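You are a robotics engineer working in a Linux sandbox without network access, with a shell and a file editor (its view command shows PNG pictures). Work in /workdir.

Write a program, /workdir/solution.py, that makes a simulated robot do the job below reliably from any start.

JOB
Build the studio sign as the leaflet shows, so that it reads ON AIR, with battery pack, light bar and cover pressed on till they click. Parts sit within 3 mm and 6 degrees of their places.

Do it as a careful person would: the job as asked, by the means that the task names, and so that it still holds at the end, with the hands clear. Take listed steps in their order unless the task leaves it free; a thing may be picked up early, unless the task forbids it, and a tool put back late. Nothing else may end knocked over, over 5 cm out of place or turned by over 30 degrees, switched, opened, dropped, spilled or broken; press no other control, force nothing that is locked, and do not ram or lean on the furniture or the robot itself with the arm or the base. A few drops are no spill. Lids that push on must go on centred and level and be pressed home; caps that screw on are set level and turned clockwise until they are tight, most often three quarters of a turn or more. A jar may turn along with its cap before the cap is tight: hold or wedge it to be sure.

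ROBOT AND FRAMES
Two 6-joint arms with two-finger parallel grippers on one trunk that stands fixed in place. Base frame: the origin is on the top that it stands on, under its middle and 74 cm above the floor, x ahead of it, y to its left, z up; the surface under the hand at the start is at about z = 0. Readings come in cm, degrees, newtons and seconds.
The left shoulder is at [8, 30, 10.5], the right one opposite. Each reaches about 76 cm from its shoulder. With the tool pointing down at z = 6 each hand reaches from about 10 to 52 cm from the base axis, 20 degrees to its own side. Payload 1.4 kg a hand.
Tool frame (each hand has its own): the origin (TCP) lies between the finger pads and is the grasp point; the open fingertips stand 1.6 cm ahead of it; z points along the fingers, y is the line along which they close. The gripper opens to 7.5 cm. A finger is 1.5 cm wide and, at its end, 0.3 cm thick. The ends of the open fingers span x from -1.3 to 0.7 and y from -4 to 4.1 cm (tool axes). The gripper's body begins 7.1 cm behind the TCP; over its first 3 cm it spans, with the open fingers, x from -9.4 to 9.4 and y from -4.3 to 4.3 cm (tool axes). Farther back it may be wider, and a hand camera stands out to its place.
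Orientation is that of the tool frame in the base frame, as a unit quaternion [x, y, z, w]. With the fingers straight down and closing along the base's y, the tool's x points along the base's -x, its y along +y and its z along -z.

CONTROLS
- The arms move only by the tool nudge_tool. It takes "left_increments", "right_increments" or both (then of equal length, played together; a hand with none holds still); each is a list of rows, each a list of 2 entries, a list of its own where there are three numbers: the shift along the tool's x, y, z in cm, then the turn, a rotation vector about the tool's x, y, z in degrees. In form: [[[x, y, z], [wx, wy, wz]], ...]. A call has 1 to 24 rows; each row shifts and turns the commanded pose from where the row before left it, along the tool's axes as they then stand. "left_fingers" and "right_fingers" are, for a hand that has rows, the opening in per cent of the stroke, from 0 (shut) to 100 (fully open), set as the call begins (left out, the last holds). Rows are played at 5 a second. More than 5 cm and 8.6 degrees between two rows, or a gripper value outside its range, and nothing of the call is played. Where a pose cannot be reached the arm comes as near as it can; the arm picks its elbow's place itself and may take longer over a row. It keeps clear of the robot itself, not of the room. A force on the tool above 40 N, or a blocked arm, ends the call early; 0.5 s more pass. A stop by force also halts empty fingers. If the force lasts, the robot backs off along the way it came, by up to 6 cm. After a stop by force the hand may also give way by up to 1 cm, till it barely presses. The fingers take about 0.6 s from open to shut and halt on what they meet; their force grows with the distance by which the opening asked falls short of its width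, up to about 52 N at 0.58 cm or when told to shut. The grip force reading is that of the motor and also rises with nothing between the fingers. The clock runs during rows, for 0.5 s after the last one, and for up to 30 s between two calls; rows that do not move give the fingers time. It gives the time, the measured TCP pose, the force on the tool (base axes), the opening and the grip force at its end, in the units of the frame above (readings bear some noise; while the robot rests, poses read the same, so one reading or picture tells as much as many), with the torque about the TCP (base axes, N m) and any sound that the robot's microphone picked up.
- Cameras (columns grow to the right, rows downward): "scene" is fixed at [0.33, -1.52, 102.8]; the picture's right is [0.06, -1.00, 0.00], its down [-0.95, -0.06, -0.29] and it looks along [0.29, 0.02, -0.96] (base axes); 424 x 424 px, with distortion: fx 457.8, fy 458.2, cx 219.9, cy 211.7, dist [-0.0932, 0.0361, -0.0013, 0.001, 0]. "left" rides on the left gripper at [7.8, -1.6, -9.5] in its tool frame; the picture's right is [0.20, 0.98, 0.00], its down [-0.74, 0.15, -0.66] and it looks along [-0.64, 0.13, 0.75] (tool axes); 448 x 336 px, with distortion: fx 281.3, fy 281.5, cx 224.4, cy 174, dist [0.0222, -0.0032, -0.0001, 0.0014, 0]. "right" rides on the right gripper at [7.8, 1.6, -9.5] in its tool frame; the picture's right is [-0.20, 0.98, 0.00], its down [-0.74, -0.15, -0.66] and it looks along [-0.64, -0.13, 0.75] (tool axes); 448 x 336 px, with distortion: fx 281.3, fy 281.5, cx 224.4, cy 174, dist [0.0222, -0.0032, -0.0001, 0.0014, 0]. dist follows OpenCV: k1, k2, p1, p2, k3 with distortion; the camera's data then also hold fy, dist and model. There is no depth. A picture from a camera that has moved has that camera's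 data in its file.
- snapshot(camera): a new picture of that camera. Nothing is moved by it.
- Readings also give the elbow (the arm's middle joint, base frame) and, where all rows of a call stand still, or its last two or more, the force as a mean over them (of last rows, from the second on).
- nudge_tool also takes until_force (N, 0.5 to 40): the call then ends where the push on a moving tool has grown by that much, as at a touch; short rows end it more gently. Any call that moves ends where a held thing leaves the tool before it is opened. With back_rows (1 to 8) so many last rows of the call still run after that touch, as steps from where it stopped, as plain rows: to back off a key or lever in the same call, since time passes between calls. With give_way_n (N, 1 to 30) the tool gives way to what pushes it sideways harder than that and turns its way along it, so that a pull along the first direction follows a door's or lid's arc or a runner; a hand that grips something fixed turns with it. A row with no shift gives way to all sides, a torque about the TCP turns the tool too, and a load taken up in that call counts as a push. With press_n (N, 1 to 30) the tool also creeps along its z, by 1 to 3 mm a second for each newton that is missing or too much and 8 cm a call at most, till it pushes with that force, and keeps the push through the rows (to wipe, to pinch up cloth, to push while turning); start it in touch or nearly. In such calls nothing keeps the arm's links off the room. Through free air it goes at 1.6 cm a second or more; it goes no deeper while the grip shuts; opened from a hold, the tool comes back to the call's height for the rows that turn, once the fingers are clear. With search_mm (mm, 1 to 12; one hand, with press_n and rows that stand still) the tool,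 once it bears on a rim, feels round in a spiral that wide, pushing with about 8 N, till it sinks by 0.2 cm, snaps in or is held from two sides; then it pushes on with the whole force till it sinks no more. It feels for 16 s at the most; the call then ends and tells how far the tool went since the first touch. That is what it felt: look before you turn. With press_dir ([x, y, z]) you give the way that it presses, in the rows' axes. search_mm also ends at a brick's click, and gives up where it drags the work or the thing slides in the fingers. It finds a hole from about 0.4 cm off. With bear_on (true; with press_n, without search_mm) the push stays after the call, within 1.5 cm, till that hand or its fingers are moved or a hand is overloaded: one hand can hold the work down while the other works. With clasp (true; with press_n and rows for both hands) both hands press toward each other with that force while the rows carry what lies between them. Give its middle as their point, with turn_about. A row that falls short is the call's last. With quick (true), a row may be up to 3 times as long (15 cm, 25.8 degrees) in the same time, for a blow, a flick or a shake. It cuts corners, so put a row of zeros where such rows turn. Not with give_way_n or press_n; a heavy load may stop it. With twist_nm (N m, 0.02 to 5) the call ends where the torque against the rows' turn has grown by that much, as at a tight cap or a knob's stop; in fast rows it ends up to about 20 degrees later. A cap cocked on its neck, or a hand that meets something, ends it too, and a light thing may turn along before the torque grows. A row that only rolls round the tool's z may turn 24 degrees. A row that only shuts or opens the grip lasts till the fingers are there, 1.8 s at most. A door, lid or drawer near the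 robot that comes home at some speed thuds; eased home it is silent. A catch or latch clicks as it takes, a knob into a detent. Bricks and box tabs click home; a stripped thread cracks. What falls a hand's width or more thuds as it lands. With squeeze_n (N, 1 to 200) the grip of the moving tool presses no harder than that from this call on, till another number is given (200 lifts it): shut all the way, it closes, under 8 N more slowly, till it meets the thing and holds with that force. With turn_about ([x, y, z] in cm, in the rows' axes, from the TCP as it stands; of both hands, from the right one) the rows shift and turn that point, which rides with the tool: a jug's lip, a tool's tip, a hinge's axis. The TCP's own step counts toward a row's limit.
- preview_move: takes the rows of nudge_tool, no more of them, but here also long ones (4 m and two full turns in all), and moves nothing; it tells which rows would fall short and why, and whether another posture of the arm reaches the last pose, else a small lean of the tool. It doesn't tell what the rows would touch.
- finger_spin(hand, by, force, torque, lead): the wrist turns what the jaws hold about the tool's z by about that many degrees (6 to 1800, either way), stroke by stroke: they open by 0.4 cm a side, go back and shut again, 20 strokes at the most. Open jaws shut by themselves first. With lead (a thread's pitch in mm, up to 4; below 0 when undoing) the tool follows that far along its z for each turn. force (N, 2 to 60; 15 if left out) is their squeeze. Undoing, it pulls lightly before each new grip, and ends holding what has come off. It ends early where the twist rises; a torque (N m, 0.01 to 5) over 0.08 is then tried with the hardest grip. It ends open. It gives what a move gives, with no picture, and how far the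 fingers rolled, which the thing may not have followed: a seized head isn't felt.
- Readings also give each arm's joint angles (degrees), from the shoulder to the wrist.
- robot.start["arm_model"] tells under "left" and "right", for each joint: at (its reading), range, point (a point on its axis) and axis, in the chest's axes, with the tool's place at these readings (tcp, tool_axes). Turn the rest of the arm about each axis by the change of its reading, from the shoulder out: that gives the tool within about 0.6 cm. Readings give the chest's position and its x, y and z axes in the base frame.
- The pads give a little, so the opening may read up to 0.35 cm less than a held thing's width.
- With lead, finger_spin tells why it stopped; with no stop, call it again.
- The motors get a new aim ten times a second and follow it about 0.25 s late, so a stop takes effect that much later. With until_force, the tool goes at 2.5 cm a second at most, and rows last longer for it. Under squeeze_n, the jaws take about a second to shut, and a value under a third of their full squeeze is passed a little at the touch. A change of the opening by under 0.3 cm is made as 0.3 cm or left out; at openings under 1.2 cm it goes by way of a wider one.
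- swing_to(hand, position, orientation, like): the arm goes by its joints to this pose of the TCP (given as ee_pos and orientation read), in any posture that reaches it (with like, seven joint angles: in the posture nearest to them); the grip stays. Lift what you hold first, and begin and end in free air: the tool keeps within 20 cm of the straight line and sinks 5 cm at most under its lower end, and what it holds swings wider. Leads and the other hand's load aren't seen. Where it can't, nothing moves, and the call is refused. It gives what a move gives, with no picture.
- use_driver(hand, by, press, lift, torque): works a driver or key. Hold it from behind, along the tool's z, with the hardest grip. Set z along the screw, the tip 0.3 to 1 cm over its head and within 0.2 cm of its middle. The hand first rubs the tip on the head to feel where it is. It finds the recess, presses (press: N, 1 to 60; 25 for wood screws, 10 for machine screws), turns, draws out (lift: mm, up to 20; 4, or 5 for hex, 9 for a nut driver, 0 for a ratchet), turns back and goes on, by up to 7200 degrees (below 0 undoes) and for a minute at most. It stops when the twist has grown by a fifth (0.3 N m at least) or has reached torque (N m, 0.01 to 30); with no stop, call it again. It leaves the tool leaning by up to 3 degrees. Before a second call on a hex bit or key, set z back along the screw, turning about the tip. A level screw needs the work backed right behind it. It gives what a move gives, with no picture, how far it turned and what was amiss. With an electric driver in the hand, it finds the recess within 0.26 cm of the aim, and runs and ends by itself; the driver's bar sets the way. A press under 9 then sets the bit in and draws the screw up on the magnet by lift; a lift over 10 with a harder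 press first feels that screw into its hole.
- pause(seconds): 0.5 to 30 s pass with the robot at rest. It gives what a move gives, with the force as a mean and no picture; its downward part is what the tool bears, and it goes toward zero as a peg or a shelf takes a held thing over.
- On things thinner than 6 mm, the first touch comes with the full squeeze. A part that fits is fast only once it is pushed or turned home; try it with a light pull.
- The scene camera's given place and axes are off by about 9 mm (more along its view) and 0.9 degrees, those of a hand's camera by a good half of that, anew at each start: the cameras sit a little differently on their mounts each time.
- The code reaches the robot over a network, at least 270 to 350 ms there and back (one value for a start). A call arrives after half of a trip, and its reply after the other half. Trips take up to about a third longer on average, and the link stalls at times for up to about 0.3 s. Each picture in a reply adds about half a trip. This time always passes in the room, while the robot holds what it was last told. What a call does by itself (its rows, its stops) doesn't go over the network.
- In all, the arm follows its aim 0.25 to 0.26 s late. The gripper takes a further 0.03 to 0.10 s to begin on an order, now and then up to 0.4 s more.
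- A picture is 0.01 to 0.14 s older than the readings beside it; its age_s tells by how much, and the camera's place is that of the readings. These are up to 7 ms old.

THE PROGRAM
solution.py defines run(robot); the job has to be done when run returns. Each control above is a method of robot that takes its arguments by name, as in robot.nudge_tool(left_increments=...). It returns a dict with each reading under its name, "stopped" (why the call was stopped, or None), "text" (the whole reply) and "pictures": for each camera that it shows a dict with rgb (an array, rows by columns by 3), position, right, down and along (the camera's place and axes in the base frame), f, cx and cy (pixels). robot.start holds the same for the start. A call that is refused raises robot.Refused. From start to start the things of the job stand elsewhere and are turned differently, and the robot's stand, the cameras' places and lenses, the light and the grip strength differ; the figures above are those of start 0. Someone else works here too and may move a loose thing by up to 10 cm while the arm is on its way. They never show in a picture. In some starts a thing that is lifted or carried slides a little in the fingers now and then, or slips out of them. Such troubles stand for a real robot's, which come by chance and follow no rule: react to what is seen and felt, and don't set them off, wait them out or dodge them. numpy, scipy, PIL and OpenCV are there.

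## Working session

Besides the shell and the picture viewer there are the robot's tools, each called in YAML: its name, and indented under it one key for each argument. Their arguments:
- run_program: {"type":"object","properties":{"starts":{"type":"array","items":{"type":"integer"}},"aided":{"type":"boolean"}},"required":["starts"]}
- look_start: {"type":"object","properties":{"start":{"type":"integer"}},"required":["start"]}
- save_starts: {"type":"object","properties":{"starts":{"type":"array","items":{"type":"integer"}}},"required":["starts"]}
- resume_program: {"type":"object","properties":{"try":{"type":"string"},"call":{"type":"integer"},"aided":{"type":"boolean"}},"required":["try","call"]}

Start 0 reads:
t: 0.0
left_ee_pos: [39.8, 29.29, 11.23]
left_orientation: [-0.002, 1.0, -0.006, -0.005]
left_force: [-1.3, -1.2, 0.6]
left_wrist_torque: [-0.01, 0.03, -0.03]
left_opening: 7.5
left_finger_force: 0.1
left_joint angles: [0.7, 25.2, 0.0, 76.7, 78.7, 89.2, 0.9]
left_elbow: [19.2, 29.8, 34.4]
right_ee_pos: [39.83, -29.4, 12.15]
right_orientation: [0.003, 1.0, 0.008, -0.009]
right_force: [0.2, 0.4, -0.3]
right_wrist_torque: [0.01, 0.01, 0.0]
right_opening: 7.5
right_finger_force: 0.1
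right_joint angles: [0.5, 25.9, 0.0, 73.7, 81.5, 89.1, 0.8]
right_elbow: [19.51, -29.9, 34.2]
chest position: [-0.0, -0.01, 10.5]
chest axes: [[1.0, 0.0, 0.0], [0.0, 1.0, 0.0], [0.0, 0.0, 1.0]]
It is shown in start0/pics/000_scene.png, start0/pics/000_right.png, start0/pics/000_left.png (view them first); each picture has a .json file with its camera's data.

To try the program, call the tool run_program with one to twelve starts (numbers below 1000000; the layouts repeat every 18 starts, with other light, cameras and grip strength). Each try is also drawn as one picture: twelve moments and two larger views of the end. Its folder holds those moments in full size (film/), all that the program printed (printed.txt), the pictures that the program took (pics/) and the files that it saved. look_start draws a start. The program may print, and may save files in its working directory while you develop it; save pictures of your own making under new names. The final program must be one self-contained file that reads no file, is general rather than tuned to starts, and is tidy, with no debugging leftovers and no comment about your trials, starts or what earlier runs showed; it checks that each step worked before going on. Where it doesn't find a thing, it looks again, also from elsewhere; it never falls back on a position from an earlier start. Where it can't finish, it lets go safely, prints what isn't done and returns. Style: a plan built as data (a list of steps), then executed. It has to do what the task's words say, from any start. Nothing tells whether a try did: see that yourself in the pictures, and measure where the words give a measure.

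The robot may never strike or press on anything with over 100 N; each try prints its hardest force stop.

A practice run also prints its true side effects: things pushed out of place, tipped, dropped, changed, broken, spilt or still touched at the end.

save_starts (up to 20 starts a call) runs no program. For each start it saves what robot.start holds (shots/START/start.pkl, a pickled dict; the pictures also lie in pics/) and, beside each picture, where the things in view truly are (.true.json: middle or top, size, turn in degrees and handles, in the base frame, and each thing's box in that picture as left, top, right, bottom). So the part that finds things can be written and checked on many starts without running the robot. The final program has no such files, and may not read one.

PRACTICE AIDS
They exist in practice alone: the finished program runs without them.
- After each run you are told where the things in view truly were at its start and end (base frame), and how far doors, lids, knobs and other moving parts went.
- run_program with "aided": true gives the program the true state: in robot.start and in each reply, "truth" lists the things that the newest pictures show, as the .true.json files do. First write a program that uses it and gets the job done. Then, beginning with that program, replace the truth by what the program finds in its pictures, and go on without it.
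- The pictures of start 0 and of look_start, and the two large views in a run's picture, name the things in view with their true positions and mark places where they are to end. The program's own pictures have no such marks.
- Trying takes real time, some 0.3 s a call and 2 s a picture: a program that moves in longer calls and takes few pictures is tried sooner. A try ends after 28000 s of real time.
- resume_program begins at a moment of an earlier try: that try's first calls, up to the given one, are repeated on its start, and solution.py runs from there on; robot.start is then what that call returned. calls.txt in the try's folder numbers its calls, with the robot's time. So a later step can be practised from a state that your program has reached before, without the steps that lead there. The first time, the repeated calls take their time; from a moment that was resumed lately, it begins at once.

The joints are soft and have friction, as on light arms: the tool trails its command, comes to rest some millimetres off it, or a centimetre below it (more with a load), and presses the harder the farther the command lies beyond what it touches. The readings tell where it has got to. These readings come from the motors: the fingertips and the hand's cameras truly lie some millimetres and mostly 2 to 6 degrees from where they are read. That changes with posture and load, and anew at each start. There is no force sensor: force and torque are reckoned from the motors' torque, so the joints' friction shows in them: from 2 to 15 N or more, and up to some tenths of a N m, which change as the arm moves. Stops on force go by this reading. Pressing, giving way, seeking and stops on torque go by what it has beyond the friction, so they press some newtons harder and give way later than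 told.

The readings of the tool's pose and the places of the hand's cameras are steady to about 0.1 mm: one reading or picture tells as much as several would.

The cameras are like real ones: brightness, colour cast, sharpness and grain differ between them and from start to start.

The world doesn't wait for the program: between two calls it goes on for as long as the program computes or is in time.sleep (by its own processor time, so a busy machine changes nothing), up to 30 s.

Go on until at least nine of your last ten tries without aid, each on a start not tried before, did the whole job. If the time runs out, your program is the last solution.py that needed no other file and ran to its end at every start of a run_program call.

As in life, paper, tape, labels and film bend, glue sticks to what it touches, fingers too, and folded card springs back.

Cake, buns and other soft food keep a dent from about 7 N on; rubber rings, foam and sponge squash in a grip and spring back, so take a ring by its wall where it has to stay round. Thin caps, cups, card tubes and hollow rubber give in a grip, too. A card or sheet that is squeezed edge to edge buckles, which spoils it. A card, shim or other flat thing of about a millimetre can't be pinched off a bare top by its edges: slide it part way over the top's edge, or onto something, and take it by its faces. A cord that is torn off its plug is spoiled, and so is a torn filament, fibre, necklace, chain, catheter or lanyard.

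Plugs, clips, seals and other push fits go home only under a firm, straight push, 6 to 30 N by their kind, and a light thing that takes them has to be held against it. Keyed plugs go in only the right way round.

```bash
cd /workdir; ls -laR . | head -50; cat start0/pics/*.json; nproc; python3 -c "import cv2, numpy, scipy; print(cv2.__version__, numpy.__version__, scipy.__version__)"
```

```text
.:
total 16
drwxr-xr-x  4 agent agent 4096 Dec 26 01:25 .
drwxr-xr-x 22 root  root  4096 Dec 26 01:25 ..
drwxr-xr-x  2 agent agent 4096 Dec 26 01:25 pics
drwxr-xr-x  3 agent agent 4096 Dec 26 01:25 start0

./pics:
total 8
drwxr-xr-x 2 agent agent 4096 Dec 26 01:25 .
drwxr-xr-x 4 agent agent 4096 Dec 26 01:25 ..

./start0:
total 12
drwxr-xr-x 3 agent agent 4096 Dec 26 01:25 .
drwxr-xr-x 4 agent agent 4096 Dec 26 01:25 ..
drwxr-xr-x 2 agent agent 4096 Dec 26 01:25 pics

./start0/pics:
total 652
drwxr-xr-x 2 agent agent   4096 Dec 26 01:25 .
drwxr-xr-x 3 agent agent   4096 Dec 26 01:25 ..
-rw-r--r-- 1 agent agent    275 Jan  1  1970 000_left.json
-rw-r--r-- 1 agent agent 178378 Jan  1  1970 000_left.png
-rw-r--r-- 1 agent agent    275 Jan  1  1970 000_right.json
-rw-r--r-- 1 agent agent 186855 Jan  1  1970 000_right.png
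-rw-r--r-- 1 agent agent    272 Jan  1  1970 000_scene.json
-rw-r--r-- 1 agent agent 274823 Jan  1  1970 000_scene.png
{"position": [32.07, 27.65, 20.87], "right": [-0.2069, 0.9783, -0.0112], "down": [0.7442, 0.1647, 0.6474], "along": [0.6352, 0.1256, -0.7621], "f": 281.3, "cx": 224.4, "cy": 174.0, "fy": 281.5, "dist": [0.0222, -0.0032, -0.0001, 0.0014, 0], "model": "radial", "age_s": 0.032}{"position": [32.12, -27.82, 21.74], "right": [0.2095, 0.9777, 0.0107], "down": [0.7499, -0.1677, 0.6399], "along": [0.6276, -0.126, -0.7684], "f": 281.3, "cx": 224.4, "cy": 174.0, "fy": 281.5, "dist": [0.0222, -0.0032, -0.0001, 0.0014, 0], "model": "radial", "age_s": 0.044}{"position": [0.33, -1.52, 102.8], "right": [0.0641, -0.9979, 0.0], "down": [-0.9537, -0.0613, -0.2944], "along": [0.2938, 0.0189, -0.9557], "f": 457.8, "cx": 219.9, "cy": 211.7, "fy": 458.2, "dist": [-0.0932, 0.0361, -0.0013, 0.001, 0], "model": "radial", "age_s": 0.042}2
4.12.0 2.3.5 1.16.1
```

View /workdir/start0/pics/000_scene.png

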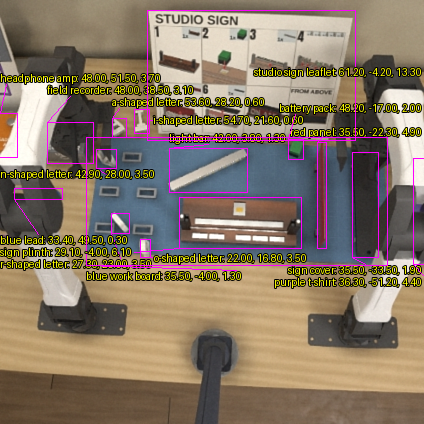

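View /workdir/start0/pics/000_right.png

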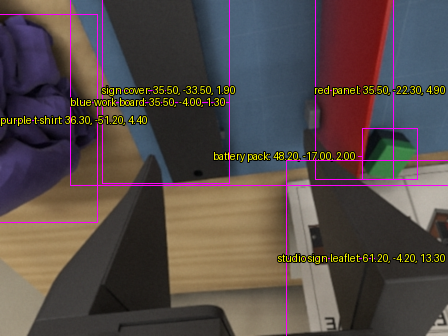

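View /workdir/start0/pics/000_left.png

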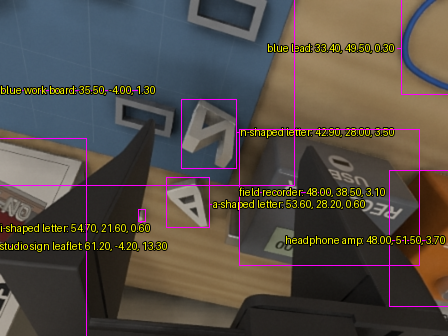

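save_starts:
  starts: [0,1,2,3,4,5,6,7,8,9,10,11,12,13,14,15,16,17]

```text
shots/0: start.pkl, pics/000_scene.true.json, pics/000_right.true.json, pics/000_left.true.json
shots/1: start.pkl, pics/000_scene.true.json, pics/000_right.true.json, pics/000_left.true.json
shots/2: start.pkl, pics/000_scene.true.json, pics/000_right.true.json, pics/000_left.true.json
shots/3: start.pkl, pics/000_scene.true.json, pics/000_right.true.json, pics/000_left.true.json
shots/4: start.pkl, pics/000_scene.true.json, pics/000_right.true.json, pics/000_left.true.json
shots/5: start.pkl, pics/000_scene.true.json, pics/000_right.true.json, pics/000_left.true.json
shots/6: start.pkl, pics/000_scene.true.json, pics/000_right.true.json, pics/000_left.true.json
shots/7: start.pkl, pics/000_scene.true.json, pics/000_right.true.json, pics/000_left.true.json
shots/8: start.pkl, pics/000_scene.true.json, pics/000_right.true.json, pics/000_left.true.json
shots/9: start.pkl, pics/000_scene.true.json, pics/000_right.true.json, pics/000_left.true.json
shots/10: start.pkl, pics/000_scene.true.json, pics/000_right.true.json, pics/000_left.true.json
shots/11: start.pkl, pics/000_scene.true.json, pics/000_right.true.json, pics/000_left.true.json
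shots/12: start.pkl, pics/000_scene.true.json, pics/000_right.true.json, pics/000_left.true.json
shots/13: start.pkl, pics/000_scene.true.json, pics/000_right.true.json, pics/000_left.true.json
shots/14: start.pkl, pics/000_scene.true.json, pics/000_right.true.json, pics/000_left.true.json
shots/15: start.pkl, pics/000_scene.true.json, pics/000_right.true.json, pics/000_left.true.json
shots/16: start.pkl, pics/000_scene.true.json, pics/000_right.true.json, pics/000_left.true.json
shots/17: start.pkl, pics/000_scene.true.json, pics/000_right.true.json, pics/000_left.true.json
```

look_start:
  start: 1

```text
t: 0.0
left_ee_pos: [39.91, 29.32, 10.65]
left_orientation: [-0.004, 1.0, -0.008, -0.002]
left_force: [0.3, 0.3, -0.3]
left_wrist_torque: [-0.03, -0.01, -0.01]
left_opening: 7.51
left_finger_force: 0.1
left_joint angles: [0.6, 25.1, 0.0, 78.1, 77.0, 89.1, 1.0]
left_elbow: [19.2, 29.88, 34.39]
right_ee_pos: [39.74, -29.36, 12.18]
right_orientation: [0.003, 1.0, 0.005, -0.011]
right_force: [0.5, 0.5, 0.0]
right_wrist_torque: [-0.01, -0.04, 0.02]
right_opening: 7.51
right_finger_force: 0.0
right_joint angles: [0.6, 25.8, 0.0, 73.8, 81.6, 89.3, 0.9]
right_elbow: [19.51, -29.91, 34.31]
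chest position: [-0.01, -0.01, 10.49]
chest axes: [[1.0, 0.0, 0.0], [0.0, 1.0, 0.0], [0.0, 0.0, 1.0]]
pictures: runs/002_start1/pics/000_scene.png, runs/002_start1/pics/000_right.png, runs/002_start1/pics/000_left.png
```

```bash
cd /workdir; ls shots/0 shots/0/pics; cat shots/0/pics/000_scene.true.json; echo; python3 -c "
import pickle
d=pickle.load(open('shots/0/start.pkl','rb'))
for k,v in d.items():
    if k=='pictures':
        for c,p in v.items(): print(c,{a:(b if a!='rgb' else b.shape) for a,b in p.items()})
    else: print(k,repr(v))
"
```

```text
shots/0:
pics
start.pkl

shots/0/pics:
000_left.json
000_left.png
000_left.true.json
000_right.json
000_right.png
000_right.true.json
000_scene.json
000_scene.png
000_scene.true.json
{"time_s": 0.0, "things": [{"name": "o-shaped letter", "centre": [22.0, 16.8, 3.5], "size": [3.3, 1.2, 5.8], "yaw": -174.0, "tilt": 0, "foot_top_z": [0.6, 6.4], "box": [140, 239, 150, 257]}, {"name": "n-shaped letter", "centre": [42.9, 28.0, 3.5], "size": [3.3, 1.2, 5.8], "yaw": 75.0, "tilt": 0, "foot_top_z": [0.6, 6.4], "box": [96, 149, 116, 168]}, {"name": "a-shaped letter", "centre": [53.6, 28.2, 0.6], "size": [3.3, 1.2, 5.8], "yaw": 126.0, "tilt": 91, "foot_top_z": [0.0, 1.2], "box": [112, 118, 126, 137]}, {"name": "i-shaped letter", "centre": [54.7, 21.6, 0.6], "size": [3.3, 1.2, 5.8], "yaw": 104.0, "tilt": 91, "foot_top_z": [0.0, 1.2], "box": [134, 109, 149, 133]}, {"name": "r-shaped letter", "centre": [27.3, 23.0, 3.5], "size": [3.3, 1.2, 5.8], "yaw": -134.0, "tilt": 0, "foot_top_z": [0.6, 6.4], "box": [111, 213, 129, 233]}, {"name": "red panel", "centre": [35.5, -22.3, 4.9], "size": [22.7, 0.4, 8.5], "yaw": 0.0, "tilt": 3, "foot_top_z": [0.6, 9.1], "box": [317, 142, 326, 248]}, {"name": "light bar", "centre": [42.0, 3.8, 1.3], "size":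 [20.0, 1.4, 2.2], "yaw": -61.0, "tilt": 90, "foot_top_z": [0.6, 2.0], "box": [169, 148, 247, 192]}, {"name": "battery pack", "centre": [48.2, -17.0, 2.0], "size": [2.6, 3.2, 2.8], "yaw": -110.0, "tilt": 0, "foot_top_z": [0.6, 3.4], "box": [288, 139, 303, 159]}, {"name": "sign cover", "centre": [35.5, -33.5, 1.9], "size": [26.0, 5.4, 0.9], "yaw": 0.0, "tilt": 0, "foot_top_z": [1.4, 2.3], "box": [352, 152, 378, 257]}, {"name": "field recorder", "centre": [48.0, 38.5, 3.1], "size": [11.0, 10.0, 6.1], "yaw": -90.0, "tilt": 0, "foot_top_z": [0.0, 6.1], "box": [47, 122, 93, 163]}, {"name": "purple t-shirt", "centre": [36.3, -51.2, 4.4], "corners": [[21.5, -44.7, 0.7], [26.2, -59.6, 0.2], [43.8, -57.5, 6.2], [43.4, -42.2, 0.3]], "top_z": 14.4, "own_corners": [[35.5, -41.8, 0.3], [38.1, -52.2, 0.2], [23.4, -43.1, 1.2], [42.2, -44.3, 0.1]], "lies_open": 0.12, "neck": [33.1, -62.2, 0.5], "box": [413, 158, 445, 264]}, {"name": "blue lead", "centre": [33.4, 49.5, 0.3], "corners": [[31.4, 61.2, 0.7], [31.4, 39.5, 0.2], [35.2, 39.8, 0.2], [35.6, 61.2, 0.7]], "top_z": 0.7, "box": [14, 188, 62, 199]}, {"name": "headphone amp", "centre": [48.0, 51.5, 3.7], "size": [9.0, 10.0, 7.4], "yaw": -90.0, "tilt": 0, "foot_top_z": [0.0, 7.4], "box": [-5, 113, 17, 157]}, {"name": "blue work board", "centre": [35.5, -4.0, 1.3], "size": [70.0, 29.0, 2.6], "yaw": -90.0, "tilt": 0, "foot_top_z": [0.0, 2.6], "box": [86, 137, 387, 265]}, {"name": "sign plinth", "centre": [29.1, -4.0, 6.1], "size": [26.0, 10.3, 11.0], "yaw": -90.0, "tilt": 0, "foot_top_z": [0.6, 11.6], "box": [179, 197, 301, 248]}, {"name": "studio sign leaflet", "centre": [61.2, -4.2, 13.3], "size": [42.0, 19.3, 26.5], "yaw": -90.0, "tilt": 0, "foot_top_z": [0.0, 26.5], "box": [147, 10, 355, 140]}]}
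stopped None
text 't: 0.0\nleft_ee_pos: [39.8, 29.29, 11.23]\nleft_orientation: [-0.002, 1.0, -0.006, -0.005]\nleft_force: [-1.3, -1.2, 0.6]\nleft_wrist_torque: [-0.01, 0.03, -0.03]\nleft_opening: 7.5\nleft_finger_force: 0.1\nleft_joint angles: [0.7, 25.2, 0.0, 76.7, 78.7, 89.2, 0.9]\nleft_elbow: [19.2, 29.8, 34.4]\nright_ee_pos: [39.83, -29.4, 12.15]\nright_orientation: [0.003, 1.0, 0.008, -0.009]\nright_force: [0.2, 0.4, -0.3]\nright_wrist_torque: [0.01, 0.01, 0.0]\nright_opening: 7.5\nright_finger_force: 0.1\nright_joint angles: [0.5, 25.9, 0.0, 73.7, 81.5, 89.1, 0.8]\nright_elbow: [19.51, -29.9, 34.2]\nchest position: [-0.0, -0.01, 10.5]\nchest axes: [[1.0, 0.0, 0.0], [0.0, 1.0, 0.0], [0.0, 0.0, 1.0]]'
t 0.0
left_ee_pos [39.8, 29.29, 11.23]
left_orientation [-0.002, 1.0, -0.006, -0.005]
left_force [-1.3, -1.2, 0.6]
left_wrist_torque [-0.01, 0.03, -0.03]
left_opening 7.5
left_finger_force 0.1
left_joint angles [0.7, 25.2, 0.0, 76.7, 78.7, 89.2, 0.9]
left_elbow [19.2, 29.8, 34.4]
right_ee_pos [39.83, -29.4, 12.15]
right_orientation [0.003, 1.0, 0.008, -0.009]
right_force [0.2, 0.4, -0.3]
right_wrist_torque [0.01, 0.01, 0.0]
right_opening 7.5
right_finger_force 0.1
right_joint angles [0.5, 25.9, 0.0, 73.7, 81.5, 89.1, 0.8]
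right_elbow [19.51, -29.9, 34.2]
chest position [-0.0, -0.01, 10.5]
chest axes [[1.0, 0.0, 0.0], [0.0, 1.0, 0.0], [0.0, 0.0, 1.0]]
scene {'position': array([  0.33,  -1.52, 102.8 ]), 'right': array([ 0.0641, -0.9979,  0.    ]), 'down': array([-0.9537, -0.0613, -0.2944]), 'along': array([ 0.2938,  0.0189, -0.9557]), 'f': 457.8, 'cx': 219.9, 'cy': 211.7, 'fy': 458.2, 'dist': array([-0.0932,  0.0361, -0.0013,  0.001 ,  0.    ]), 'model': 'radial', 'age_s': 0.042, 'rgb': (424, 424, 3)}
right {'position': array([ 32.12, -27.82,  21.74]), 'right': array([0.2095, 0.9777, 0.0107]), 'down': array([ 0.7499, -0.1677,  0.6399]), 'along': array([ 0.6276, -0.126 , -0.7684]), 'f': 281.3, 'cx': 224.4, 'cy': 174.0, 'fy': 281.5, 'dist': array([ 0.0222, -0.0032, -0.0001,  0.0014,  0.    ]), 'model': 'radial', 'age_s': 0.044, 'rgb': (336, 448, 3)}
left {'position': array([32.07, 27.65, 20.87]), 'right': array([-0.2069,  0.9783, -0.0112]), 'down': array([0.7442, 0.1647, 0.6474]), 'along': array([ 0.6352,  0.1256, -0.7621]), 'f': 281.3, 'cx': 224.4, 'cy': 174.0, 'fy': 281.5, 'dist': array([ 0.0222, -0.0032, -0.0001,  0.0014,  0.    ]), 'model': 'radial', 'age_s': 0.032, 'rgb': (336, 448, 3)}
arm_model {'left': {'at': [0.7, 25.16, 0.0, 76.74, 78.68, 89.25, 0.94], 'range': [[-148.0, 173.0], [-88.0, 118.0], [0.0, 0.0], [2.0, 175.0], [-88.0, 88.0], [2.0, 178.0], [-118.0, 118.0]], 'point': [[6.0, 30.0, -4.09], [8.0, 29.97, 0.0], [8.0, 29.97, 0.0], [19.22, 29.84, 23.9], [44.43, 29.53, 24.72], [48.31, 29.48, 17.28], [44.32, 29.49, 13.79]], 'axis': [[0.0, 0.0, -1.0], [0.0122, 0.9999, 0.0], [0.0, 0.0, 0.0], [0.0122, 0.9999, 0.0], [0.0122, 0.9999, 0.0], [0.9999, -0.0122, -0.0102], [0.0103, 0.013, 0.9999]], 'slides': [False, False, False, False, False, False, False], 'tcp': [39.79, 29.3, 0.73], 'tool_axes':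 [[-0.9999, -0.0041, 0.0104], [-0.0043, 0.9999, -0.013], [-0.0103, -0.013, -0.9999]]}, 'right': {'at': [0.49, 25.92, 0.0, 73.75, 81.45, 89.08, 0.84], 'range': [[-148.0, 173.0], [-88.0, 118.0], [0.0, 0.0], [2.0, 175.0], [-88.0, 88.0], [2.0, 178.0], [-118.0, 118.0]], 'point': [[6.0, -30.0, -4.09], [8.0, -29.98, 0.0], [8.0, -29.98, 0.0], [19.54, -29.88, 23.75], [44.7, -29.67, 25.55], [48.5, -29.64, 18.07], [44.48, -29.61, 14.62]], 'axis': [[0.0, 0.0, 1.0], [-0.0086, 1.0, 0.0], [0.0, 0.0, 0.0], [-0.0086, 1.0, 0.0], [-0.0086, 1.0, 0.0], [-0.9998, -0.0086, 0.0196], [-0.0198, 0.0159, -0.9997]], 'slides': [False, False, False, False, False, False, False], 'tcp': [39.83, -29.38, 1.61], 'tool_axes': [[-0.9998, 0.0061, 0.0199], [0.0064, 0.9999, 0.0158], [-0.0198, 0.0159, -0.9997]]}}
```

View /workdir/runs/002_start1/pics/000_scene.png

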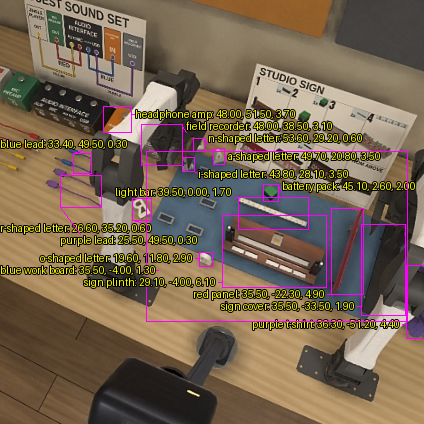

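```bash
cd /workdir; mkdir -p v; python3 -c "
import cv2,numpy as np,pickle
ims=[pickle.load(open(f'shots/{i}/start.pkl','rb'))['pictures']['scene']['rgb'] for i in range(18)]
print([i.shape for i in ims])
for k in range(3):
    rows=[np.hstack([cv2.resize(ims[k*6+r*3+c],(600,600),interpolation=cv2.INTER_CUBIC) for c in range(3)]) for r in range(2)]
    cv2.imwrite(f'v/sc{k}.png',np.vstack(rows)[:,:,::-1])
cv2.imwrite('v/s0.png',cv2.resize(ims[0][0:280,80:400],None,fx=4.5,fy=4.5,interpolation=cv2.INTER_CUBIC)[:,:,::-1])
"
```

```text
[(424, 424, 3), (424, 424, 3), (424, 424, 3), (424, 424, 3), (424, 424, 3), (424, 424, 3), (424, 424, 3), (424, 424, 3), (424, 424, 3), (424, 424, 3), (424, 424, 3), (424, 424, 3), (424, 424, 3), (424, 424, 3), (424, 424, 3), (424, 424, 3), (424, 424, 3), (424, 424, 3)]
```

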